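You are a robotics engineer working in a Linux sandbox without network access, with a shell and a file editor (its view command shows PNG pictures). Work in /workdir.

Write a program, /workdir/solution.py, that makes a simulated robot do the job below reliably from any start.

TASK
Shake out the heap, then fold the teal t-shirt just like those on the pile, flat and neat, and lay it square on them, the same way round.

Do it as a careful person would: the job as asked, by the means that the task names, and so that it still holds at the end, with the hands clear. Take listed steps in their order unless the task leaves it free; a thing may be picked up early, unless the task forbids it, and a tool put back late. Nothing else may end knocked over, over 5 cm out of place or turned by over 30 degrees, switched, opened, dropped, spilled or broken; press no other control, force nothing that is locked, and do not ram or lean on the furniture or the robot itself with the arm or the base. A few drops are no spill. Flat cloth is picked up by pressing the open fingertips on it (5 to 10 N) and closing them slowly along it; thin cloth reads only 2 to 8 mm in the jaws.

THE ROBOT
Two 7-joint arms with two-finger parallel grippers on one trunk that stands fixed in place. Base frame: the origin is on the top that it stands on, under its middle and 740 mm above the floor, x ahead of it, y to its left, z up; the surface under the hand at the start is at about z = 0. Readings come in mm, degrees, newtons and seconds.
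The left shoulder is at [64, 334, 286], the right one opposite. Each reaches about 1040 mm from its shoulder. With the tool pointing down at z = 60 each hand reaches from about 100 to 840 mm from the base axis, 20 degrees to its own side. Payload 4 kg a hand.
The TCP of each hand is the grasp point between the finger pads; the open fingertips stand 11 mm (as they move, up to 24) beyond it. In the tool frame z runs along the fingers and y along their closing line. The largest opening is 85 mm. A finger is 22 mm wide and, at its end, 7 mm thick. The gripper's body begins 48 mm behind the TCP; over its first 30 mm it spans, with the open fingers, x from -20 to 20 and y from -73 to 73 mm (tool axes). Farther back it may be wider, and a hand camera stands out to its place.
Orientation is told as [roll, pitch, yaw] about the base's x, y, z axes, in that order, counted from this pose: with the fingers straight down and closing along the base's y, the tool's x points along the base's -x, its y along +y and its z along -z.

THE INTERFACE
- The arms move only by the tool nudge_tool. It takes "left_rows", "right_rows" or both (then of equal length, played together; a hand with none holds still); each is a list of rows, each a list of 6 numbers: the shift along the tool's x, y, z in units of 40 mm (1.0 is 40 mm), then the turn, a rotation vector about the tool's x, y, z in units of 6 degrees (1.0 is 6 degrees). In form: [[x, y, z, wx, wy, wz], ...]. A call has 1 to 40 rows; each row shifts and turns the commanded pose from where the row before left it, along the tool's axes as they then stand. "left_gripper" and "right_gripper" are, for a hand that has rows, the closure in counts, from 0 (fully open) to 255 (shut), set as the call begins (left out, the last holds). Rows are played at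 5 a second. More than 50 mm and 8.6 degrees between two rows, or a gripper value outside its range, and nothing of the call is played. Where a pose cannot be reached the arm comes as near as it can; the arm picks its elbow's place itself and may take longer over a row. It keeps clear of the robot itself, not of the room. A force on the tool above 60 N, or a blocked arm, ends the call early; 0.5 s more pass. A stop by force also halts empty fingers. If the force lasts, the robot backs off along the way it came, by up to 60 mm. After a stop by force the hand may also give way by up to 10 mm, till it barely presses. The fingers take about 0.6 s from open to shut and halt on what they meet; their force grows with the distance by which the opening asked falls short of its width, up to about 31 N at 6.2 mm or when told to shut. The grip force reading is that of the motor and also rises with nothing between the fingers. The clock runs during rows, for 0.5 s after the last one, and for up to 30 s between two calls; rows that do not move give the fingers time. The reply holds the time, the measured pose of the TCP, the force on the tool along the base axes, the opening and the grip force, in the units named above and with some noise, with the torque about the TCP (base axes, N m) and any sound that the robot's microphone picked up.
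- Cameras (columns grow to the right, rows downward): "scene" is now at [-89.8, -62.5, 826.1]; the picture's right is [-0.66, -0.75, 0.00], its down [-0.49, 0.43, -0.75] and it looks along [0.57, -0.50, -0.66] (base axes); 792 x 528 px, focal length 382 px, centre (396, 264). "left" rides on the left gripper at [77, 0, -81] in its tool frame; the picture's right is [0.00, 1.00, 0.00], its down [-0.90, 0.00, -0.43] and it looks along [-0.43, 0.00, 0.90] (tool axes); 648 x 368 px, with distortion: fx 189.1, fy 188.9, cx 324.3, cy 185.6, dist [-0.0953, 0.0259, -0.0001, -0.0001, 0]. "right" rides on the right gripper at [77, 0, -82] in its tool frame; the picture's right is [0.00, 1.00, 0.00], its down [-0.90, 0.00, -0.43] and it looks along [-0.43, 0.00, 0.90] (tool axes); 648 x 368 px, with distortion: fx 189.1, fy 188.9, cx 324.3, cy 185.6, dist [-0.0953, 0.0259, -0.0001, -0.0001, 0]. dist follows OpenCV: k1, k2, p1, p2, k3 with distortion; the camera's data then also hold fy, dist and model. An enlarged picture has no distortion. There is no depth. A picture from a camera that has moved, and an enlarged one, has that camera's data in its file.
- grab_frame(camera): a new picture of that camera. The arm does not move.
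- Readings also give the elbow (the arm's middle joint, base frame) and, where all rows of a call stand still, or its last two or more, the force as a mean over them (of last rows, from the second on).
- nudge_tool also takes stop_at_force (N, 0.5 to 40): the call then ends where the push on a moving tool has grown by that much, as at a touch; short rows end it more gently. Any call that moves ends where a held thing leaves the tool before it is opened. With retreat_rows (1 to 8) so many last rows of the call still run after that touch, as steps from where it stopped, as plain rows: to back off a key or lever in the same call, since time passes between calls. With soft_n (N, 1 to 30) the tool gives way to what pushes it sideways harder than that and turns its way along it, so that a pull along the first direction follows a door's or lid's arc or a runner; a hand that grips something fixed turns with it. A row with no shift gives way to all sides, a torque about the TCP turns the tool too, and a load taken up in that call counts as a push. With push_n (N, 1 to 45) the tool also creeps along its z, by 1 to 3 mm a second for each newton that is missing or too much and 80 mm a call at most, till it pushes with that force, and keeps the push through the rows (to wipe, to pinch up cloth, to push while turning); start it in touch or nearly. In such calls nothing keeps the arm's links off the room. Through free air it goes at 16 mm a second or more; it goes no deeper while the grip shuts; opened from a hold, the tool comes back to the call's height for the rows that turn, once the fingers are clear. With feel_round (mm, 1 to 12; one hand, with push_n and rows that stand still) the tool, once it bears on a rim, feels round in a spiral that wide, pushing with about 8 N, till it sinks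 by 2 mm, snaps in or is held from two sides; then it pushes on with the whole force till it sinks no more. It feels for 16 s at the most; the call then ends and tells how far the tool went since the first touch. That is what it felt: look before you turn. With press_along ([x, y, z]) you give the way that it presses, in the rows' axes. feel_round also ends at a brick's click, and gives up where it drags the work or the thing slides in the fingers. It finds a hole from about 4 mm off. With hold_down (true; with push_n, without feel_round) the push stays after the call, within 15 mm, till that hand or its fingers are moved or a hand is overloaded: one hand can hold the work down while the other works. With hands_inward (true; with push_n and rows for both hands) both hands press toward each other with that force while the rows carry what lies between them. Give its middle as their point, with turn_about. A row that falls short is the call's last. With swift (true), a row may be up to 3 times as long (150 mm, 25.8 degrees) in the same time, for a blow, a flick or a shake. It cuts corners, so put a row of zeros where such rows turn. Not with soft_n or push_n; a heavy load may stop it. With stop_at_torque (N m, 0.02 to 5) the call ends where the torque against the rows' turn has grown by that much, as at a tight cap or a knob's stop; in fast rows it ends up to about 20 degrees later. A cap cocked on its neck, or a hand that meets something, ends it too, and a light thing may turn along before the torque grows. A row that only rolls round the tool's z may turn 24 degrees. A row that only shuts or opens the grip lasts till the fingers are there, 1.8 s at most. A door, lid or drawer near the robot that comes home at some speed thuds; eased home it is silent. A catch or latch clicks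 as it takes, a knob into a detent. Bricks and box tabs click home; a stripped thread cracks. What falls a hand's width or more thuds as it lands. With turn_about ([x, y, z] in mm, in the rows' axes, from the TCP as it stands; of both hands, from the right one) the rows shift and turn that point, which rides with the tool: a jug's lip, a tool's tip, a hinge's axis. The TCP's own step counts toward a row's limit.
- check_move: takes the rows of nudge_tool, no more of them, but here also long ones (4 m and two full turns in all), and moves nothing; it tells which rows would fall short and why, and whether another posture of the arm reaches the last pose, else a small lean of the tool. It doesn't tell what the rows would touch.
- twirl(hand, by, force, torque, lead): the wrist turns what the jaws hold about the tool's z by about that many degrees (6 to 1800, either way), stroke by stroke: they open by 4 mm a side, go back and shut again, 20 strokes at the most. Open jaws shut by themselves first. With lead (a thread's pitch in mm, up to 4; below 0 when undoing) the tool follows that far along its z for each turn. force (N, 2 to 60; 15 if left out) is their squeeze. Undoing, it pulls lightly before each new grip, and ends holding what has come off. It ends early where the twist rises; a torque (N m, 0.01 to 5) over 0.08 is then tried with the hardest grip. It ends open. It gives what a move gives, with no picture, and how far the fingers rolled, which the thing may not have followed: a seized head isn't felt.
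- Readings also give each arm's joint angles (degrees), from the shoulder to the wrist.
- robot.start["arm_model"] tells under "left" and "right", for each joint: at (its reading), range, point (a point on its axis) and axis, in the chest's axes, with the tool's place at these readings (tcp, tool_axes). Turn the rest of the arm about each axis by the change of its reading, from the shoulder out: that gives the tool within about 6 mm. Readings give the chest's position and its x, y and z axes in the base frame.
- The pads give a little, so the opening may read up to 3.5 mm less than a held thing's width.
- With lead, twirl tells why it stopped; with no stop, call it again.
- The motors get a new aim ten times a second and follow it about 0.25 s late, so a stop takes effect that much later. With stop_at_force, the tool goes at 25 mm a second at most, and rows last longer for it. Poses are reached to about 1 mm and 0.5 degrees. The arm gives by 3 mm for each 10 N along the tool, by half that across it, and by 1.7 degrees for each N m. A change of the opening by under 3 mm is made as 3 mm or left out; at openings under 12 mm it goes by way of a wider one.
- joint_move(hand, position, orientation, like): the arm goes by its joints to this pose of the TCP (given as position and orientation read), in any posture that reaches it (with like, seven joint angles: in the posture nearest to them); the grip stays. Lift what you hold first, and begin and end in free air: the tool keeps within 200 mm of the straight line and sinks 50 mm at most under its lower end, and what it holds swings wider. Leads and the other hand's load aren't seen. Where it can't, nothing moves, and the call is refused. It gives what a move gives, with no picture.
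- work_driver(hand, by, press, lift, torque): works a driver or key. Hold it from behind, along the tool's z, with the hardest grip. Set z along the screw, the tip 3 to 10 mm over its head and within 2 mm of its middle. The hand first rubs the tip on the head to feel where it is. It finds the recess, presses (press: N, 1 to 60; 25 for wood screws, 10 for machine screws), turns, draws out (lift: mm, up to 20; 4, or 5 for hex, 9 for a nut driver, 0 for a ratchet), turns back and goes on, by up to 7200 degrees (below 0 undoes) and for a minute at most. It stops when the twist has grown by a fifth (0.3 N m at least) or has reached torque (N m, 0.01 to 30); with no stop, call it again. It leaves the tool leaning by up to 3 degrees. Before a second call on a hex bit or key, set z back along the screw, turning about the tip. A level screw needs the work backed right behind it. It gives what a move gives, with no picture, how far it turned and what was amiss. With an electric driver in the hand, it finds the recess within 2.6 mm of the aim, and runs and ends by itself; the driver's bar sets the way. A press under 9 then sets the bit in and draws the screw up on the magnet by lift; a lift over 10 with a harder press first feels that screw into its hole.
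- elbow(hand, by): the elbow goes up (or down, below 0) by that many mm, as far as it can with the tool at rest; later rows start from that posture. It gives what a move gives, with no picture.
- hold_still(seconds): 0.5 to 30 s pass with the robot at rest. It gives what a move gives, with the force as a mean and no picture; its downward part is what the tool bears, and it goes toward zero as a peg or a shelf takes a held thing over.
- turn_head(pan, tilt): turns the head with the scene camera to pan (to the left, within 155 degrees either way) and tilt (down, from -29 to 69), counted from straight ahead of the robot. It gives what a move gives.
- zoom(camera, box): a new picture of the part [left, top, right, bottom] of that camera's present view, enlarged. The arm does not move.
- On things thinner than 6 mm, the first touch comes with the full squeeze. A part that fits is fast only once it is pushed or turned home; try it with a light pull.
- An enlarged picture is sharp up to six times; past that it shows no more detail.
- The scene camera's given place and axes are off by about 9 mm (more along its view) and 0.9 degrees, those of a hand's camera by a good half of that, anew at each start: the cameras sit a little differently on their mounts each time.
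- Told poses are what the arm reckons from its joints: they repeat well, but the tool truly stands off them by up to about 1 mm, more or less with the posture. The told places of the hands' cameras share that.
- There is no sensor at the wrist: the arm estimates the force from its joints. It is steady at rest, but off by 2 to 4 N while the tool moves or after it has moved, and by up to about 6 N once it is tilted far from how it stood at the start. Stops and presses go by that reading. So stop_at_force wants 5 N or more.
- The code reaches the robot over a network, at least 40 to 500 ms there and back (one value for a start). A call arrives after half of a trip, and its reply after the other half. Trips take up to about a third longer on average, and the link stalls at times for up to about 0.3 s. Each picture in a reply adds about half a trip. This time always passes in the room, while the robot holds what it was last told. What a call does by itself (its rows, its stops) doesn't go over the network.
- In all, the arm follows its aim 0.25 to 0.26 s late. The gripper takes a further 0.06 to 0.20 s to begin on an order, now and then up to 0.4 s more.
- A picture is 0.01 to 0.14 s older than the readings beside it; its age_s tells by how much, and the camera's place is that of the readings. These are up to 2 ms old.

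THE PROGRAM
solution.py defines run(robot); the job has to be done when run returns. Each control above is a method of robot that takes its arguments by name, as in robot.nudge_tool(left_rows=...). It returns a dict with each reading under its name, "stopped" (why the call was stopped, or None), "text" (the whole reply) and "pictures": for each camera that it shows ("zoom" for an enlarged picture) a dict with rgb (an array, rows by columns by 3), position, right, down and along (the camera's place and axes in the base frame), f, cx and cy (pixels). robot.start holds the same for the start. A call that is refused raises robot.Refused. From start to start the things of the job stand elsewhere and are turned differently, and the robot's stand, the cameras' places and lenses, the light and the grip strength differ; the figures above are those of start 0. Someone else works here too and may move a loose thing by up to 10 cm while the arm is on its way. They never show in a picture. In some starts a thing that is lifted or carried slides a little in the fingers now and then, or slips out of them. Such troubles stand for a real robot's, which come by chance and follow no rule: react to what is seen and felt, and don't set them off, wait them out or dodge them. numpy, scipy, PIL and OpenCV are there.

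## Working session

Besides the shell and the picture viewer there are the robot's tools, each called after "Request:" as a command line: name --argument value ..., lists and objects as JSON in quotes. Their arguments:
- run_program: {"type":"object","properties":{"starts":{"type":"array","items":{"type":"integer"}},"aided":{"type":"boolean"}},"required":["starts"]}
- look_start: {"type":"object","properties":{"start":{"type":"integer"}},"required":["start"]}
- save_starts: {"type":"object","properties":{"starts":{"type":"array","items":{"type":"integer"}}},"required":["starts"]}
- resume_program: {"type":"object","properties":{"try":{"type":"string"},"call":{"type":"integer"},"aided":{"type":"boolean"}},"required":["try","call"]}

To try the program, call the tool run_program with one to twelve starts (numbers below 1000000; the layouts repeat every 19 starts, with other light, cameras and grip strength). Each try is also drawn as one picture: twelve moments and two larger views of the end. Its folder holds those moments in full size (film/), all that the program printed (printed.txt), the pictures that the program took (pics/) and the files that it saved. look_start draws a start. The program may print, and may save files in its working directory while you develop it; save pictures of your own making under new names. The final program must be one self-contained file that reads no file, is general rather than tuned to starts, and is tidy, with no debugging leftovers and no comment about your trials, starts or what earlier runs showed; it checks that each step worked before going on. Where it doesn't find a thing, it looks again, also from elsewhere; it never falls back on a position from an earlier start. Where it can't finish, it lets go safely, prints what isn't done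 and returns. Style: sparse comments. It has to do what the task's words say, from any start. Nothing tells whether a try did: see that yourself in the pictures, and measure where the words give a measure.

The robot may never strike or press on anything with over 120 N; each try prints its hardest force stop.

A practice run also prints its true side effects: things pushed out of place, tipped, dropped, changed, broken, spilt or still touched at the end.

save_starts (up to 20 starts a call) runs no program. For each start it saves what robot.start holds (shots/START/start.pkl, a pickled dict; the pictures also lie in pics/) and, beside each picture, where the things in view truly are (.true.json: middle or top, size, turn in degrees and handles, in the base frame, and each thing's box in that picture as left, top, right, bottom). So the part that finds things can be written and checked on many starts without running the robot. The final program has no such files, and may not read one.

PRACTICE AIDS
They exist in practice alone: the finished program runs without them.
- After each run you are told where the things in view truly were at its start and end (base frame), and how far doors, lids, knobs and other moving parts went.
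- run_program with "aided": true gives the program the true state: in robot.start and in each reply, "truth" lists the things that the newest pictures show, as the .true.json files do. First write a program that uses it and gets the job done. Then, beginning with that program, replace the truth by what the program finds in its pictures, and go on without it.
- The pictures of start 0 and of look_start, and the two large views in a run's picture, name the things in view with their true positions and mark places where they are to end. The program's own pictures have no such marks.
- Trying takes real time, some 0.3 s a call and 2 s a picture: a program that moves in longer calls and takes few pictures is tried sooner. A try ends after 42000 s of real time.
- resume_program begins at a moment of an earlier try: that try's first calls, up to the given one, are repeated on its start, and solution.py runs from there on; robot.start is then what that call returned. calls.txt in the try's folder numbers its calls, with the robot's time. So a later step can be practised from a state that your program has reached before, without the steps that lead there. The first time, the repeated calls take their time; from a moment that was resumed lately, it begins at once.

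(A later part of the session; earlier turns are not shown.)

```bash
cd /workdir && cat src/c_see.py src/d_moves.py
```

```text
class Grid:
    """A square of the table seen from above; rows run along x, columns along y."""

    def __init__(self, middle, reach, cell):
        self.cell, self.origin = cell, np.asarray(middle, float)[:2] - reach
        self.n = int(2 * reach / cell)
        self.xy = self.origin + cell * np.moveaxis(np.indices((self.n, self.n)), 0, -1)

    def index(self, xy):
        return (xy[..., :2] - self.origin) / self.cell

    def read(self, image, xy, outside=None):
        mode = {"mode": "nearest"} if outside is None else {"cval": outside}
        return ndimage.map_coordinates(image, np.moveaxis(self.index(xy), -1, 0).reshape(2, -1), order=1, **mode).reshape(xy.shape[:-1])

    def outline(self, mask):
        curves = cv2.findContours(mask.astype(np.uint8), cv2.RETR_EXTERNAL, cv2.CHAIN_APPROX_NONE)[0]
        return self.origin + self.cell * max(curves, key=len)[:, 0, ::-1]

    def depth(self, mask):
        """Distance from the mask's edge, negative outside."""
        inside, outside = ndimage.distance_transform_edt(mask), ndimage.distance_transform_edt(~mask)
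        return self.cell * np.where(mask, inside - 0.5, 0.5 - outside)


class View:
    """A picture with its camera's place, corrected by the error of that camera's mount."""

    def __init__(self, picture, camera, mounts, balls):
        self.picture, self.camera, self.mounts, self.balls = picture, camera, mounts, balls
        self.rgb = np.ascontiguousarray(picture["rgb"]).astype(np.float32)
        self.lens = np.array([picture["f"], picture.get("fy", picture["f"])]), np.array([picture["cx"], picture["cy"]]) - 0.5

    def frame(self, error=None):
        error = self.mounts[self.camera] if error is None else error
        axes = unit([self.picture[k] for k in ("right", "down", "along")]).T
        return np.array(self.picture["position"], float) + axes @ error[:3], axes @ rotmat(error[3:])

    def project(self, points):
        eye, axes = self.frame()
        d = (points - eye) @ axes
        uv = d[..., :2] / np.maximum(d[..., 2:], 1e-3)
        if self.picture.get("dist") is not None:
            r2 = np.minimum((uv ** 2).sum(-1, keepdims=True), 9)
            uv = uv * (1 + self.picture["dist"][0] * r2 + self.picture["dist"][1] * r2 ** 2)
        return uv * self.lens[0] + self.lens[1]

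    def seen(self, points):
        """Which of the points are in the picture and not behind the robot."""
        uv, eye = self.project(points), self.frame()[0]
        shown = ((uv > 2) & (uv < np.array(self.rgb.shape[1::-1]) - 3)).all(-1)
        far = norm(points - eye)
        rays = (points - eye) / far[..., None]
        for ball in self.balls:
            d = norm(ball[:3] - eye)
            if d > ball[3]:
                along = rays @ (ball[:3] - eye)
                shown &= (along < math.sqrt(d * d - ball[3] ** 2)) | (along > far + ball[3])
        return shown

    def top(self, grid, z=0.0):
        """The picture as it would look on a plane at height z, and where that is seen."""
        points = at(grid.xy, z)
        uv = self.project(points).astype(np.float32)
        coarse = self.seen(points[::2, ::2]).astype(np.uint8)
        seen = cv2.erode(coarse.repeat(2, 0).repeat(2, 1)[:grid.n, :grid.n], np.ones((3, 3))) > 0
        return cv2.remap(self.rgb, uv[..., 0], uv[..., 1], cv2.INTER_LINEAR), seen


def tints(rgb):
    """Log ratios of green and of blue to red."""
    v = np.log(cv2.GaussianBlur(rgb, (0, 0), 0.7) + 4)
    return v[..., 1:] - v[..., :1]


def wood_tint(tint, where):
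    sample = tint[where]
    warm = sample[sample[:, 1] <= np.percentile(sample[:, 1], 50)]
    return np.median(warm, 0)


def is_wood(tint, wood):
    return (np.abs(tint - wood) < (0.15, 0.22)).all(-1)


def is_teal(tint, wood):
    t = tint - wood
    return (t[..., 0] > 0.52) & (t[..., 1] > 0.8) & (t[..., 1] > t[..., 0] + 0.08)


def find_table(views):
    """The table under the robot as a Room; a side beyond which no floor boards show is a wall."""
    grid = Grid((0, 0), 1250, 6.0)
    tops = [v.top(grid) for v in views]
    near = norm(grid.xy) < 330
    shades = [tints(rgb) for rgb, _ in tops]
    wood = wood_tint(np.array(shades), np.array([seen & near for _, seen in tops]))
    votes = sum(seen * np.where(is_wood(t, wood), 1.0, np.where(is_teal(t, wood), 0.0, -1.0)) for t, (_, seen) in zip(shades, tops))
    known = votes != 0
    points, votes = grid.xy[known], np.sign(votes[known])

    def fit(angle):
        axes = np.array([heading(angle), left_of(heading(angle))])
        local, ends = points @ axes.T, np.array([[-200.0, 200.0]] * 2)
        bins = np.arange(-1800, 1801, 3)
        for k in (0, 1, 0, 1):
            band = (local[:, 1 - k] > ends[1 - k, 0]) & (local[:, 1 - k] < ends[1 - k, 1])
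            total = np.r_[0, np.cumsum(np.histogram(local[band, k], bins, weights=votes[band])[0])]
            low, high = np.where(bins < 0, total, np.inf).argmin(), np.where(bins > 0, total, -np.inf).argmax()
            ends[k] = bins[low], bins[high]
        return total[high] - total[low], angle, axes, ends

    best = max((fit(a) for a in np.radians(np.arange(0, 90, 3))), key=lambda f: f[0])
    _, _, axes, ends = max((fit(best[1] + a) for a in np.radians(np.arange(-2.5, 2.6, 0.25))), key=lambda f: f[0])
    if np.diff(ends).min() < 450:
        raise Failed("the table top was not found")
    local, sides = grid.xy @ axes.T, []
    for k, end in np.ndindex(2, 2):
        beyond = (local[..., k] - ends[k, end]) * (2 * end - 1)
        strip = (beyond > 50) & (beyond < 250) & (local[..., 1 - k] > ends[1 - k, 0]) & (local[..., 1 - k] < ends[1 - k, 1])
        grain = []
        for rgb, seen in tops:
            grey = np.log(rgb.mean(-1) + 4)
            grain.append(np.abs(cv2.GaussianBlur(grey, (0, 0), 0.7) - cv2.GaussianBlur(grey, (0, 0), 2.5))[strip & seen])
        grain = np.concatenate(grain)
        sides.append((np.median(grain) if len(grain) > 200 else 0.0, axes[k] * (2 * end - 1), abs(ends[k, end])))
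    boards = max(s[0] for s in sides)
    return Room(ends.mean(1) @ axes, axes, np.diff(ends)[:, 0] / 2, [s[1:] for s in sides if s[0] < 0.35 * boards])


def grain_matches(a, b, grid):
    """Places where the grain of two top views agrees: point in a, point in b, weight matrix."""
    found, half, reach = [], 24, 20
    for i in range(half + reach, grid.n - half - reach, 30):
        for j in range(half + reach, grid.n - half - reach, 30):
            patch = np.s_[i - half:i + half + 1, j - half:j + half + 1]
            if a[1][patch].mean() < 0.9 or b[1][patch].mean() < 0.9:
                continue
            window = b[0][i - half - reach:i + half + reach + 1, j - half - reach:j + half + reach + 1]
            fit = cv2.matchTemplate(window, a[0][patch], cv2.TM_CCOEFF_NORMED)
            u, v = np.unravel_index(fit.argmax(), fit.shape)
            if fit[u, v] < 0.55 or min(u, v) < 2 or max(u, v) > 2 * reach - 2:
                continue
            du, dv = np.mgrid[-2:3, -2:3].reshape(2, -1)
            c = np.linalg.lstsq(np.stack([du * du / 2, du * dv, dv * dv / 2, du, dv, 1 + 0 * du], 1), fit[u + du, v + dv], rcond=None)[0]
            bend, ways = np.linalg.eigh(-np.array([[c[0], c[1]], [c[1], c[2]]]))
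            bend = np.maximum(bend - 0.004, 1e-5)
            shift = np.array([u, v]) - reach + np.clip(ways @ (ways.T @ c[3:5] / (bend + 0.004)), -1, 1)
            found.append((grid.xy[i, j], grid.xy[i, j] + grid.cell * shift, np.sqrt(bend / 0.1)[:, None] * ways.T))
    return found


def calibrate(views, room, mounts):
    """Finds the cameras' mount errors by making the table's grain agree between the views."""
    grid, names = Grid((200, 0), 750, 2.0), sorted(mounts)
    inside = room.inside(grid.xy) > 20
    spread = np.array([np.r_[[6.0] * 3, [0.011] * 3] * (1 if n == "scene" else 0.6) for n in names])
    for _ in range(2):
        tops = []
        for v in views:
            rgb, seen = v.top(grid)
            tint, good = tints(rgb), seen & inside
            if good.any():
                good &= cv2.erode(cv2.medianBlur(is_wood(tint, wood_tint(tint, good)).astype(np.uint8), 5), np.ones((9, 9))) > 0
            grey = np.log(rgb.mean(-1) + 4)
            tops.append(((cv2.GaussianBlur(grey, (0, 0), 1.0) - cv2.GaussianBlur(grey, (0, 0), 5.0)) * good, good))
        pairs = []
        for a, b in zip(*np.triu_indices(len(views), 1)):
            found = grain_matches(tops[a], tops[b], grid)
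            if len(found) >= 4:
                ends = [(views[k], (at([f[side] for f in found], 0) - views[k].frame()[0]) @ views[k].frame()[1]) for side, k in enumerate((a, b))]
                pairs.append((ends, np.array([f[2] for f in found])))
        if not pairs:
            return

        def misfit(x):
            errors, out = dict(zip(names, x.reshape(-1, 6) * spread)), [x]
            for ends, weight in pairs:
                hits = []
                for view, rays in ends:
                    eye, axes = view.frame(errors[view.camera])
                    rays = rays @ axes.T
                    hits.append(eye[:2] - eye[2] * rays[:, :2] / rays[:, 2:])
                out.append((weight @ (hits[0] - hits[1])[..., None]).ravel())
            return np.concatenate(out)

        x = (np.array([mounts[n] for n in names]) / spread).ravel()
        for loss in ("soft_l1", "cauchy"):
            x = optimize.least_squares(misfit, x, loss=loss, f_scale=1.0, max_nfev=25).x
        mounts.update(zip(names, x.reshape(-1, 6) * spread))


FINGER_BALLS = np.array([(0, s * y, z, r) for s in (-1, 1) for y, z, r in ((45, 0, 19), (50, -25, 24), (55, -50, 27), (20, 8, 19), (22, -20, 24), (15, -55, 36))], float)


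def robot_balls(arms, joints, camera):
    """Balls (x, y, z, radius) that cover the robot, as it may hide the table from a camera."""
    balls = list(fixed_balls(arms))
    for h, arm in arms.items():
        p, R, points, _ = arm.forward(joints[h])
        for a, b, r0, r1 in ((1, 3, 76, 76), (3, 5, 70, 66)):
            balls += [np.r_[points[a] * (1 - t) + points[b] * t, r0 * (1 - t) + r1 * t] for t in np.linspace(0, 1, 9)]
        if camera != h:
            balls += [np.r_[p + R @ b[:3], b[3] + 14] for b in np.array(Arm.TOOL_BALLS, float)]
        balls += [np.r_[p + R @ b[:3], b[3]] for b in FINGER_BALLS]
    return np.array(balls)


LENGTH, WIDTH, SLEEVE = 420.0, 314.0, np.array([320.0, 249.0])
OUTLINE = np.array([(0, 0), (0, 156), (253, 160), (245, 201), SLEEVE, (378, 150), (402, 100), (424, 50), (415, 20), (414, 0)], float)
PAIRS = (HANDS, HANDS[::-1])
CARRY = (10, 55, 28)
P = dict(drag=35, hem=76, twist=20, untwist=5, span=115, stroke=(45, 0), bend=(26, 37), first=-1, hook=lambda *a: 0)


def both(pair, keys):
    """Goals from keys(side): the pair's first hand works on the side v > 0."""
    return {hand: keys(side) for hand, side in zip(pair, (1, -1))}


def above(key, rise=100.0):
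    return Key(key.tip + rise * UP, key.yaw)


def taking(key):
    return [above(key), key]


def leaving(key, way, rise=0.0):
    """Keys that let go at key and stroke the pinched cloth flat along way."""
    end = Key(key.tip + at(way, rise), key.yaw, None, 80.0)
    return [key, end, above(end)]


def folding(start, end, yaw, height, stroke=(45, 0)):
    """Keys that take an edge at start and turn it over to end."""
    keys = []
    for t, play in zip(np.linspace(0, np.pi, 7), (PINCH, None, None, CARRY, None, None, PINCH)):
        z = 0.4 * norm(end - start) * np.sin(t) + height * t / np.pi
        keys.append(Key(at(start + (end - start) * (1 - np.cos(t)) / 2, z), yaw, play))
    return [above(keys[0])] + keys[:-1] + leaving(keys[-1], stroke[0] * unit(end - start), stroke[1])


def laying(place, side, span, drop, stroke=5):
    """Keys that lay down what hangs by drop from two points; they end astride the place, with the cloth along its u."""
    v = side * span / 2
    return ([place.key(drop + 70, v, drop + 10, LOOSE), place.key(0.62 * drop, v, 0.5 * drop, LOOSE), place.key(70, v, 45)]
            + leaving(place.key(0, v, 8, SET_DOWN), -stroke * heading(place.angle)))


def lifting(hold, point, side, span, drop, reach):
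    u, v = hold.local(point)
    return taking(hold.key(u, v, -1, (25, 35, 9))) + [hold.key(u + 15, v, 90), hold.key(reach, side * span / 2, 0.9 * drop, LOOSE, 300.0)]


def hem_laying(site, side):
    return laying(site.moved(12), side, WIDTH - 30, LENGTH)


def shoulder_laying(site, side):
    return laying(site.moved(370, 0, np.pi), side, 270, 380)


def trailing(line):
    shakes = [line.key(u, 0, z, None, 520.0) for u, z in ((70, 440), (-50, 500), (70, 440), (-50, 500))]
    return [line.key(0, 0, 500, FREE)] + shakes + [line.key(20, 0, 440, LOOSE), line.key(280, 0, 190, LOOSE, 300.0), line.key(440, 0, 50)] + leaving(line.key(510, 0, 15, SET_DOWN), 30 * heading(line.angle))


def spreading(place, side, span):
    v = side * span / 2
    return [place.key(330, v, 400, LOOSE), place.key(400, v, 320), place.key(280, v, 210, LOOSE), place.key(110, v, 70)] + leaving(place.key(0, v, 12, (60, 50, 30)), -30 * heading(place.angle))


def side_folding(frame, side, u, v, end, height):
    return folding(frame.world(u, side * v), frame.world(u, side * end), frame.angle + np.pi * (side < 0), height, P["stroke"])


def hem_folding(hem, side, span=105, end=355):
    return folding(hem.world(12, side * span / 2), hem.world(end, side * span / 2), hem.angle + np.pi / 2, 22)


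def picking_up(fold, side):
    v = side * P['span'] / 2
    return taking(fold.key(8, v, 0, PINCH)) + [fold.key(40, v, 110), fold.key(150, v, 300, LOOSE)]


def putting_down(fold, side, floor):
    """Keys that lay a folded shirt down; the grips are twisted inward till it lands, or its flaps would roll open."""
    v = side * P['span'] / 2
    return [fold.key(225 + P['drag'], v, floor + 250, (25, 8, 50), 230.0, P['twist'] * side), fold.key(110 + 0.7 * P['drag'], v, floor + 120, (20, 5, 35), 150.0, P['twist'] * side),
            fold.key(45, v, floor + 45, None, 130.0), fold.key(6, v, floor + 16, (15, 10, 25), 100.0, P['untwist'] * side),
            fold.key(-6, v, floor + 45, None, 80.0), fold.key(-10, v, floor + 115)]


def turning_over(pair, fold, goal, floor):
    """The two ends of the way of a folded shirt that is taken at its fold and laid on its other face."""
    return both(pair, lambda s: picking_up(fold, s)), both(pair[::-1], lambda s: putting_down(goal, s, floor))


def dense(points, step=8.0):
    along = np.r_[0, np.cumsum(norm(np.diff(points, axis=0)))]
    return np.stack([np.interp(np.arange(0, along[-1], step), along, c) for c in points.T], -1)


def mirrored(half):
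    return np.vstack([half, half[-2::-1] * (1, -1)])


HULL = dense(mirrored(OUTLINE[[0, 1, 4, 6, 7, 9]]), 35)


def crowding(plan, frame, points, edge=15.0, pile=25.0, robot=15.0):
    """How badly points (u, v) of a batch of frames come too near the table's edge, the pile or the robot's feet."""
    u, v = np.asarray(points, float).T
    xy = Frame(frame.origin[..., None, :], frame.angle[..., None]).world(u, v)
    return (excess(edge - plan.room.inside(xy), 15) + excess(pile - plan.room.from_pile(xy), 15) + excess(robot - plan.from_robot(xy), 15)).max(-1)


def patch(u0, u1, v):
    return [(a, b) for a in np.linspace(u0, u1, int((u1 - u0) / 55) + 2) for b in np.linspace(-v, v, int(v / 27) + 2)]


def search(plan, cost, low, high, count=6, size=1500):
    """A few well-spread points between low and high where cost (of a batch) is small."""
    low, high = np.array(low, float), np.array(high, float)
    x = plan.rng.random((size, len(low)))
    for noise in (0.05, 0.025, 0.012, 0.005, None):
        c = cost(low + x * (high - low))
        seeds = []
        for i in np.argsort(c):
            if not seeds or np.abs(x[seeds] - x[i]).max(-1).min() > 0.06:
                seeds.append(i)
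                if len(seeds) >= (count if noise is None else 4 * count):
                    break
        if noise is None:
            return [(c[i], low + x[i] * (high - low)) for i in seeds]
        x = np.vstack([x[seeds], np.clip(np.repeat(x[seeds], size // (8 * count), 0) + plan.rng.normal(0, noise, (len(seeds) * (size // (8 * count)), len(low))), 0, 1)])


def brushing(plan, goals, drop):
    """How badly cloth that hangs drop mm from the tips comes near the robot or leaves the table."""
    lines = [steps([3] * (len(keys) - 1)) @ np.stack(np.broadcast_arrays(*[k.tip for k in keys]), -2) for keys in goals.values()]
    tips = np.concatenate([lines[0] * t + lines[-1] * (1 - t) for t in np.linspace(0, 1, 4 * len(lines) - 3)], -2)
    xy, top = tips[..., :2], tips[..., 2]
    post = [np.stack([POST[1, 0] / POST[1, 2] * np.maximum(z, 0), 0 * z], -1) for z in (top, top - drop)]
    near = np.min([segment_distance(xy, *post) - 30] + [norm(xy - arm.shoulder[:2]) - 55 for arm in plan.arms.values()], 0)
    return (excess(70 - near, 40) + excess(40 - plan.room.inside(xy), 80)).max(-1)


def bridge(starts, ends, x, long_way=False):
    """Joins two sets of keys by a bow; x holds its bulge (x, y, z) and extra turn at the middle."""
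    a, b = np.array([k[-1].tip for k in starts.values()]), np.array([ends[h][0].tip for h in starts])
    da, db = a[0] - a[-1], b[0] - b[-1]
    turn = wrap(bearing(db) - bearing(da))
    turn -= 2 * np.pi * np.sign(turn) * long_way
    goals = {}
    for h, side in zip(starts, (0.5, -0.5)):
        first, last = starts[h][-1].yaw, ends[h][0].yaw
        fix = np.pi * round((first + turn - last) / np.pi)
        keys = []
        for t in (0.25, 0.5, 0.75):
            bow = 4 * t * (1 - t)
            line = at(heading(bearing(da) + t * turn + bow * x[..., 3]) * (norm(da) * (1 - t) + norm(db) * t), 0)
            play = (LOOSE if len(starts) == 2 else FREE) if t == 0.5 or abs(turn) > 1.5 else None
            keys.append(Key(a.mean(0) * (1 - t) + b.mean(0) * t + bow * x[..., :3] + side * line, first + t * (last + fix - first) + bow * x[..., 3], play, 300.0))
        goals[h] = starts[h] + keys + [Key(k.tip, k.yaw + fix, k.play, k.speed, k.twist * np.cos(fix)) for k in ends[h]]
    return goals


def bridges(plan, starts, ends, drop, count=2):
    """The most promising ways from the keys starts to the keys ends, with their strain."""
    inner = {h: [Key(k[-1].tip, k[-1].yaw, LOOSE)] for h, k in starts.items()}, {h: [Key(k[0].tip, k[0].yaw, LOOSE)] for h, k in ends.items()}
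    found = []
    for long_way in (False, True)[:len(starts)]:
        def cost(x):
            goals = bridge(*inner, x, long_way)
            return plan.strain(goals) + brushing(plan, goals, drop) + norm(x / (300, 300, 150, 1.2)) ** 2 + 2 * long_way
        found += [(c, bridge(starts, ends, x, long_way)) for c, x in search(plan, cost, (-500, -500, 0, -1), (500, 500, 120, 1), count, 200)]
    return sorted(found, key=lambda f: f[0])[:count]


def best_of(plan, options, enough=1.0):
    """Solves options (extra cost, goals) in their order till one is good enough."""
    best = None
    for extra, goals in options:
        if best and best.total < extra:
            continue
        solved = plan.solve(goals)
        solved.total = solved.cost + extra + 100 * (solved.fault > 0)
        if best is None or solved.total < best.total:
            best = solved
        if best.total < extra + enough:
            break
    return best


def ring(middle, radius):
    return middle[:2] + radius * heading(np.arange(12) * np.pi / 6)


def wringing(starts, ends):
    """Cost of how far the cloth is carried and turned between two sets of keys."""
    a, b = np.array([k[-1].tip for k in starts.values()]), np.array([ends[h][0].tip for h in starts])
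    return float(norm(a.mean(0) - b.mean(0)) / 600 + excess(abs(wrap(bearing(a[0] - a[-1]) - bearing(b[0] - b[-1]))) - 0.8, 1.0))


def frames(plan, cost, middle, reach, count=3, size=900):
    """Frames within reach of middle where cost (of a batch of frames) is small."""
    found = search(plan, lambda x: cost(Frame(x[:, :2], x[:, 2])), np.r_[middle - reach, -3.3], np.r_[middle + reach, 3.3], count, size)
    return [(c, Frame(x[:2], x[2])) for c, x in found]


def easiest(plan, keys):
    return np.min([plan.strain(both(pair, keys)) for pair in PAIRS], 0)


def trail_lines(plan, hand, site):
    def cost(middle):
        line = middle.moved(-280)
        ends = easiest(plan, lambda s: taking(line.key(280 + 240 * s, 0, 0, PINCH)))
        return (crowding(plan, line, patch(20, 550, 50), 60, 60, 50) + 0.5 * plan.strain({hand: trailing(line)}) + ends
                + brushing(plan, {hand: trailing(line)[:6]}, 500) + (norm(middle.origin - site.world(210, 0)) / 250) ** 2)
    return [(c, f.moved(-280)) for c, f in frames(plan, cost, site.world(210, 0), 400, 2)]


def spread_places(plan, pair, span, site):
    def cost(middle):
        place = middle.moved(-160)
        goals = both(pair, lambda s: spreading(place, s, span))
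        hem = easiest(plan, lambda s: taking(place.key(280, 140 * s, 0, PINCH)))
        return (crowding(plan, place, patch(0, 60, span / 2 + 15) + patch(60, 340, 170), 40, 45, 35) + 0.5 * plan.strain(goals) + hem
                + 0.3 * brushing(plan, goals, 300) + (norm(middle.origin - site.world(210, 0)) / 250) ** 2)
    return [(c, f.moved(-160)) for c, f in frames(plan, cost, site.world(210, 0), 400, 2)]


def best_sites(plan, heap):
    """Places to fold the shirt at, with their cost, that all later steps can be done from."""
    pile = plan.room.pile
    shape = np.vstack([HULL, mirrored(OUTLINE), patch(0, 410, 150)])

    def cost(middle):
        site = middle.moved(-210)
        sides = sum(np.min([plan.strain({h: side_folding(site, s, u, v, 215 - v, 10)}) for h in HANDS], 0) for s in (1, -1) for u, v in (SLEEVE, (20, 145)))
        across = excess(110 - segment_distance(POST_FOOT.mean(0), middle.origin, pile.middle), 60) + excess(110 - segment_distance(POST_FOOT.mean(0), middle.origin, heap), 110)
        return (crowding(plan, site, shape, 22, 40, 30) + 0.1 * crowding(plan, site, patch(-70, 0, 150) + patch(420, 490, 150), -120, 0, 0) + across
                + 0.4 * (sum(easiest(plan, lambda s: keys(site, s)) for keys in (hem_laying, shoulder_laying, hem_folding)) + sides)
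                + easiest(plan, lambda s: picking_up(middle, s)) + excess(np.abs(wrap(pile.angle - site.angle - np.pi)) - 1.2, 1.5))

    sites = []
    for c, middle in frames(plan, cost, np.zeros(2), 850, 12, 4000):
        site = middle.moved(-210)
        if len(sites) == 5 or any(norm(site.origin - s.origin) < 60 and abs(wrap(site.angle - s.angle)) < 0.3 for _, s in sites):
            continue
        tasks = [[(0, both(p, lambda s: keys(site, s))) for p in PAIRS] for keys in (shoulder_laying, hem_folding)]
        tasks.append([(0.1 * strain, goals) for p in PAIRS for strain, goals in
                      bridges(plan, *turning_over(p, site.moved(200), pile.fold, pile.height), 230, 1)])
        total = sum(best_of(plan, sorted(t, key=lambda o: float(plan.strain(o[1])))).total for t in tasks)
        if total < 100:
            sites.append((c + total, site))
    if not sites:
        raise Failed("there is no room to fold the shirt")
    return sorted(sites, key=lambda s: s[0])
```

```bash
cd /workdir && cat src/e_rig.py src/f_shape.py
```

```text
class Rig:
    """The robot, with the poses that its hands were last told."""

    def __init__(self, robot):
        self.robot = robot
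        self.plan = Planner(robot.start)
        self.now = robot.start
        self.told = {h: self.pose(h) for h in HANDS}

    def pose(self, hand):
        return np.array(self.now[hand + "_position"], float), attitude(np.radians(self.now[hand + "_orientation"])[::-1])

    def joints(self, hand):
        return np.radians(self.now[hand + "_joint angles"])

    def tip(self, hand):
        return self.told[hand][0] + finger_offset(self.told[hand][1])

    def holds(self, hand):
        return 0.6 < self.now[hand + "_opening"] < 30

    def balls(self, hand):
        return self.plan.arms[hand].balls(self.joints(hand))

    def call(self, name, **arguments):
        reply = getattr(self.robot, name)(**arguments)
        if "left_position" in reply:
            self.now = reply
        return reply

    def rows(self, hand, p, R):
        p, R = np.vstack([self.told[hand][0], p]), np.concatenate([self.told[hand][1][None], R])
        back = np.swapaxes(R[:-1], -1, -2)
        return np.hstack([(back @ np.diff(p, axis=0)[..., None])[..., 0] / 40, np.degrees(rotvec(back @ R[1:])) / 6])

    def play(self, poses, jaws=None, **options):
        """Plays poses (per hand, one a row). True if all were reached."""
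        for i in range(0, len(next(iter(poses.values()))[0]), 40):
            part = {h: (p[i:i + 40], R[i:i + 40]) for h, (p, R) in poses.items()}
            rows = {h: self.rows(h, *part[h]) for h in part}
            arguments = {h + "_rows": r.round(5).tolist() for h, r in rows.items()}
            if any(norm(r[:, :3]).max() > 1.24 or norm(r[:, 3:]).max() > 1.42 for r in rows.values()):
                arguments["swift"] = True
            if jaws is not None:
                arguments.update({h + "_gripper": int(np.clip(round(255 - jaws * 3), 0, 255)) for h in part})
            reached = not self.call("nudge_tool", **arguments, **options)["stopped"]
            for h, (p, R) in part.items():
                here, axes = self.pose(h)
                reached = reached and norm(here - p[-1]) < 15 and norm(rotvec(axes.T @ R[-1])) < 0.1
                self.told[h] = (p[-1], R[-1])
            if not reached:
                self.told.update({h: self.pose(h) for h in part})
                return False
        return True

    def sweep(self, ways, speed=230.0, **options):
        """Goes through finely spaced poses, with the hands in step."""
        spin_rate = np.clip(np.asarray(speed) / 28, 8, 16)
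        times = np.max([np.maximum(norm(np.diff(p, axis=0)) * 5 / speed, np.degrees(norm(rotvec(np.swapaxes(R[:-1], -1, -2) @ R[1:]))) / spin_rate)
                        for p, R in ways.values()], 0)
        times = np.r_[0, np.cumsum(times + 1e-6)]
        n = int(np.ceil(times[-1]))
        s = np.interp(np.arange(1, n + 1) / n * times[-1], times, np.arange(len(times)))
        i = np.minimum(s.astype(int), len(times) - 2)
        f = (s - i)[:, None]
        return self.play({h: (p[i] * (1 - f) + p[i + 1] * f, R[i] @ rotmat(f * rotvec(np.swapaxes(R[i], -1, -2) @ R[i + 1])))
                          for h, (p, R) in ways.items()}, **options)

    def glide(self, goals, speed=230.0, **options):
        """Leads the fingertips through points; goals holds per hand the points and their attitudes (or None)."""
        ways = {}
        for h, (tips, angles) in goals.items():
            tips, first = np.atleast_2d(tips), attitude_of(self.told[h][1])
            angles = np.tile(first, (len(tips), 1)) if angles is None else np.atleast_2d(angles)
            first[0] = angles[0, 0] + wrap(first[0] - angles[0, 0])
            along = steps([10] * len(tips))
            R = attitude(along @ np.vstack([first, angles]))
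            ways[h] = along @ np.vstack([self.tip(h), tips]) - finger_offset(R), R
        return self.sweep(ways, np.repeat(np.broadcast_to(speed, len(tips)), 10), **options)

    def jaws(self, hands, opening, rows=3):
        creep = np.outer(np.arange(1, rows + 1) * 0.4, UP)
        return self.play({h: (self.told[h][0] + creep, np.tile(self.told[h][1], (rows, 1, 1))) for h in hands}, jaws=opening)

    def travel(self, hand, goal):
        """Takes a hand through free air to the posture goal."""
        arm = self.plan.arms[hand]
        for _ in range(2):
            stops = self.plan.route(hand, self.joints(hand), goal, self.balls(OTHER[hand]))
            for q in [] if stops is None else stops:
                p, R = arm.forward(q)[:2]
                try:
                    self.call("joint_move", hand=hand, position=p.tolist(), like=np.degrees(q).tolist(),
                              orientation=np.degrees(attitude_of(R))[::-1].tolist())
                except self.robot.Refused:
                    break
                finally:
                    self.told[hand] = self.pose(hand)
                if np.degrees(np.abs(self.joints(hand) - q).max()) > 20:
                    break
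            if np.degrees(np.abs(self.joints(hand) - goal).max()) <= 20 and norm(self.told[hand][0] - arm.forward(goal)[0]) < 15:
                return True
        return False

    def arrange(self, goals):
        """Takes the arms to their postures one by one; one makes way where the other is held up."""
        arms = self.plan.arms
        there = {h: np.abs(self.joints(h) - q).max() < 0.01 for h, q in goals.items()}
        for attempt in range(5):
            for h in sorted(goals, key=lambda h: -gap_between(arms[h].balls(goals[h]), self.balls(OTHER[h]))):
                there[h] = there[h] or self.travel(h, goals[h])
            if all(there.values()):
                return
            held_up = [h for h in goals if not there[h]][attempt % 2 - 1 if not any(there.values()) else 0]
            mover = held_up if attempt in (1, 3) else OTHER[held_up]
            other = OTHER[mover]
            between = self.joints(other) + np.linspace(0, 1, 8)[:, None] * (goals[other] - self.joints(other))
            if self.travel(mover, self.plan.aside(mover, self.joints(mover), arms[other].balls(between), must=True)):
                there[mover] = False
        raise Failed("the arms found no way")

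    def get_ready(self, plan):
        goals = {h: s.way[0] for h, s in plan.items()}
        for h, s in plan.items():
            if OTHER[h] not in goals:
                goals[OTHER[h]] = self.plan.aside(OTHER[h], self.joints(OTHER[h]), self.plan.arms[h].balls(s.way))
        self.arrange(goals)

    def pinch(self, plan, jaws):
        """Sets the fingers down at the second key and shuts them; an empty hand tries once more, further into the cloth."""
        try:
            self.get_ready(plan)
        except Failed:
            return False
        hands = list(plan)
        for deeper in (0, 9):
            tips = {h: plan[h].tips[1] + at(deeper * heading(plan[h].keys[1].yaw - np.pi / 2), -deeper / 6) for h in hands}
            if not self.glide({h: (tips[h] + 30 * UP, plan[h].angles[1]) for h in hands}, 120.0, jaws=jaws + deeper):
                break
            self.glide({h: (tips[h], plan[h].angles[1]) for h in hands}, 40.0)
            self.jaws(hands, 0)
            hands = [h for h in plan if not self.holds(h)]
            if not hands:
                return True
        self.let_go(plan, jaws)
        return False

    def follow(self, plan):
        return self.glide({h: (s.tips, s.angles) for h, s in plan.items()}, [k.speed for k in next(iter(plan.values())).keys])

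    def lead(self, plan):
        """Carries on from the first key through the others, after a stop too. True if nothing stopped or slipped."""
        first = 1
        for attempt in range(3):
            ahead = plan.part(first, None)
            if not any(self.holds(h) for h in plan):
                break
            if self.follow(ahead):
                return attempt == 0 and all(self.holds(h) for h in plan)
            away = sum(norm(s.tips - self.tip(h)) for h, s in ahead.items())
            first += min(away.argmin() + 1, len(away) - 1)
        return False

    def revise(self, plan):
        """The plan, or a better one from here on if the elbows have drifted so that it would hit something."""
        still = self.balls(OTHER[next(iter(plan))])
        fault = self.plan.foresee(plan, {h: self.joints(h) for h in plan}, still)
        goals = {h: [Key(self.tip(h), s.keys[0].yaw, FREE)] + s.keys[1:] for h, s in plan.items()}
        begin = {h: (self.joints(h), attitude_of(self.told[h][1]), s.lean) for h, s in plan.items()}
        for _ in range(3):
            if fault > 0:
                other = self.plan.solve(goals, begin, still)
                log('  revise', fault, other.fault)
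                if other.fault < fault:
                    plan, fault = other, other.fault
        return plan

    def let_go(self, plan, opening=26):
        """Opens the fingers and draws them back, by the plan's last two keys if they are near them."""
        self.jaws(plan, opening)
        if all(norm(s.tips[-3] - self.tip(h)) < 20 for h, s in plan.items()) and self.follow(plan.part(-2, None)):
            return
        self.glide({h: (at(self.tip(h), max(self.tip(h)[2] + 1, 120)), None) for h in plan})

    def perform(self, plan, jaws=34, pause=None, or_back=False):
        """Pinches at the second key, carries to the last but two and lets go. True if all went as planned.

        With or_back, cloth that has slipped from a hand before the key pause is brought back instead.
        """
        if not self.pinch(plan, jaws):
            return False
        plan, done = plan.part(1, None), True
        if pause:
            done = self.lead(plan.part(pause + 1))
            if or_back and not all(self.holds(h) for h in plan):
                self.lead(plan.part(pause, 0, -1))
                self.let_go(plan)
                return False
            plan = self.revise(plan.part(pause, None))
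        done = self.lead(plan.part(-2)) and done
        self.let_go(plan)
        return done


def disc(radius):
    n = 2 * int(radius) + 1
    return cv2.getStructuringElement(cv2.MORPH_ELLIPSE, (n, n))


def pile_cover(pile, view, grid, z):
    """The cells that the pile covers or hides in a view's plane at height z."""
    eye = view.frame()[0]
    corners = pile.world(np.array([8, 8, -pile.length - 8, -pile.length - 8]), np.array([1, -1, -1, 1]) * (pile.width / 2 + 8))
    points = np.vstack([eye[:2] + (corners - eye[:2]) * (eye[2] - z) / (eye[2] - h) for h in (0, pile.height)])
    hull = cv2.convexHull(grid.index(points)[:, ::-1].round().astype(np.int32))
    return cv2.fillConvexPoly(np.zeros((grid.n, grid.n), np.uint8), hull, 1) > 0


class Sight:
    """A teal thing as it shows from above, on a plane at height z: the largest, or the one nearest to a point."""

    def __init__(self, view, wood, room, middle, z, near=None, reach=440, cell=2.0):
        self.view, self.z = view, z
        self.grid = grid = Grid(middle, reach, cell)
        self.rgb, seen = view.top(grid, z)
        tint = tints(self.rgb)
        free = room.inside(grid.xy) > -30
        covered = pile_cover(room.pile, view, grid, z) if room.pile and near is None else np.zeros_like(free)
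        teal = cv2.morphologyEx((is_teal(tint, wood) & free & ~covered).astype(np.uint8), cv2.MORPH_OPEN, disc(1))
        if teal.sum() * cell ** 2 < 5000:
            raise LookupError
        teal = cv2.dilate(teal, disc(5 / cell)) & (tint - wood > (0.35, 0.5)).all(-1) & ~covered
        light = self.rgb.mean(-1)
        around = cv2.morphologyEx(teal, cv2.MORPH_CLOSE, disc(40 / cell)) > 0
        pale = around & seen & ~covered & (tint[..., 1] - wood[1] > 0.3) & (light > 1.6 * np.median(light[teal > 0]))
        cloth = cv2.morphologyEx(teal | pale, cv2.MORPH_CLOSE, disc(2))
        _, labels, stats, centres = cv2.connectedComponentsWithStats(cloth)
        areas = stats[1:, cv2.CC_STAT_AREA] * cell ** 2
        merit = areas if near is None else -norm(centres[1:, ::-1] - grid.index(near)) - 1e4 * (areas < 5000)
        self.mask = ndimage.binary_fill_holes(labels == 1 + merit.argmax())
        self.ink = pale & self.mask
        self.unknown = ~self.mask & (covered | (~seen & ~is_wood(tint, wood)))
        self.depth = grid.depth(self.mask)
        self.outline = grid.outline(self.mask)
        self.area, self.inked = self.mask.sum() * cell ** 2, self.ink.sum() * cell ** 2
        self.middle = grid.xy[self.mask].mean(0)
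        self.blind = grid.read(cv2.dilate(self.unknown.astype(np.float32), disc(3)), self.outline) > 0.5

    def inset(self, xy):
        return self.grid.read(self.depth, xy)

    def tips(self, radius=36, blunt=0.44):
        """Points that stick out of the outline: place, way into the cloth, and share of cloth around them."""
        k = disc(radius / self.grid.cell).astype(np.float32)
        sums = [self.grid.read(cv2.filter2D(self.mask * w.astype(np.float32), -1, k / k.sum()), self.outline)
                for w in (np.ones_like(self.depth), self.grid.xy[..., 0], self.grid.xy[..., 1])]
        share, inward = sums[0], unit(np.stack(sums[1:], -1) / sums[0][:, None] - self.outline)
        lowest = ndimage.minimum_filter1d(share, int(radius / self.grid.cell) + 1, mode="wrap")
        return [(self.outline[i], inward[i], share[i]) for i in np.flatnonzero((share == lowest) & (share < blunt) & ~self.blind)]

    def corners(self, frame, side):
        """The outermost points of the hem and of the sleeve on one side, each with a place to pinch it (as u, v)."""
        local, found = frame.local(self.outline), []
        for direction, low, high in (((-0.7, side), -60, 130), ((0.3, side), 220, 440)):
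            i = (local @ unit(direction) - 3 * np.abs(local[:, 0] - local[:, 0].clip(low, high))).argmax()
            cloth = self.grid.xy[self.mask & (norm(self.grid.xy - self.outline[i]) < 40)]
            found.append((local[i], local[i] + 19 * unit(frame.local(cloth.mean(0)) - local[i])))
        return found

    def grip(self, point, inward, inset):
        """The first place on a line through point that lies by inset within the cloth."""
        line = point + np.arange(-20, 60)[:, None] * inward
        return line[(self.inset(line) >= inset).argmax()]

    def fit(self, frame, points, scales=(30, 9)):
        """The frame near the given one in which the points (u, v) lie on the outline."""
        x = np.r_[frame.world(230, 0), frame.angle]
        for scale in scales:
            x = optimize.least_squares(lambda x: self.inset(Frame(x[:2], x[2]).moved(-230).world(*points.T)), x,
                                       loss="arctan", f_scale=scale, x_scale=(1, 1, 0.005), max_nfev=30).x
        return Frame(x[:2], x[2]).moved(-230)

    def side(self, frame, side, low, high):
        """How far the outline lies out from the frame's middle line on one side, between u = low and high."""
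        u, v = frame.local(self.outline).T
        there = (u > low) & (u < high) & (v * side > 0)
        return np.median(v[there] * side) if there.any() else 0.0


def as_stack(sight, height, angle=None):
    """The seen thing as a folded shirt; without an angle, its print is taken to lie away from the collar."""
    (x, y), (a, b), turn = cv2.minAreaRect(sight.outline.astype(np.float32))
    middle, turn = np.array([x, y]), np.radians(turn)
    if angle is None:
        angle = bearing(middle - sight.grid.xy[sight.ink].mean(0)) if sight.inked > 300 else turn + np.pi / 2 * (b > a)
    angle = turn + np.pi / 2 * np.round(wrap(angle - turn) / (np.pi / 2))
    for last in (False, False, True):
        u, v = Frame(middle, angle).local(sight.outline).T
        lines = np.array([np.polyfit(u[side], v[side], 1) for side in ((np.abs(u) < 0.7 * u.max()) & (v * s > 0) for s in (1, -1))])
        angle += 0 if last else np.arctan(lines[:, 0].mean())
    fold, collar = np.median(u[(np.abs(v) < 0.7 * v.max()) & (u < 0)]), np.percentile(u, 99)
    stack = Stack(Frame(middle, angle).world(collar, lines[:, 1].mean()), angle, collar - fold, lines[0, 1] - lines[1, 1], height)
    stack.misfit, stack.stray = np.abs(stack.distance(sight.outline)).mean(), stack.distance(sight.outline).max()
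    return stack


class Pattern:
    """The spread shirt's outline, laid where it agrees best with what is seen (u from the hem to the collar)."""

    EDGE = dense(mirrored(OUTLINE), 6.0)
    INWARD = -left_of(unit(np.gradient(EDGE, axis=0)))

    def __init__(self, sight):
        self.frame = sight.fit(self.rough(sight), self.EDGE, [9])
        points = self.frame.world(*self.EDGE.T)
        unseen = sight.blind[norm(points[:, None] - sight.outline).argmin(1)] & (sight.grid.read(sight.unknown.astype(np.float32), points) > 0.5)
        self.off = sight.inset(points) * ~unseen
        self.match = (np.abs(self.off) < 9).mean()
        self.face_up = (self.frame.local(sight.grid.xy[sight.ink])[:, 0] < 250).sum() * sight.grid.cell ** 2 > 250

    def rough(self, sight):
        grid, small, found = Grid(sight.middle, 440, 6.0), Grid((0, 0), 300, 6.0), []
        depth = sight.inset(grid.xy)
        rim = np.stack(np.gradient(depth, grid.cell), -1) * np.exp(-0.5 * (depth / 7) ** 2)[..., None]
        image = np.dstack([rim, depth > 0]).astype(np.float32)
        for angle in np.radians(np.arange(0, 360, 4)):
            frame, kernel = Frame((0, 0), angle).moved(-230), np.zeros((small.n, small.n, 3), np.float32)
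            cells = small.index(frame.world(*self.EDGE.T)).round().astype(np.int32)
            kernel[..., 2] = 0.15 * cv2.fillPoly(np.zeros((small.n, small.n), np.uint8), [cells[:, ::-1].copy()], 1)
            np.add.at(kernel, (*cells.T, slice(2)), Frame((0, 0), angle).world(*self.INWARD.T))
            score = cv2.matchTemplate(image, kernel, cv2.TM_CCORR)
            i = np.unravel_index(score.argmax(), score.shape)
            found.append((score[i], Frame(grid.xy[i] + 300, angle).moved(-230)))
        return max(found, key=lambda f: f[0])[1]

    def flaw(self, where=lambda u, v: u >= 0):
        """How far the seen outline is off the pattern at most."""
        return np.abs(self.off[where(*self.EDGE.T)]).max()

    def untidiness(self, patience=0):
        """The worst flaw as a share of what is bearable there; corners and sleeves get folded away."""
        u, v = np.abs(self.EDGE.T)
        bearable = np.select([u > 395, (u < 3) & (v < 110), (u > 60) & (u < 230)], [12, 18, 22], 38 + 3 * patience) + 0.7 * patience
        return np.abs(self.off / bearable).max()
```

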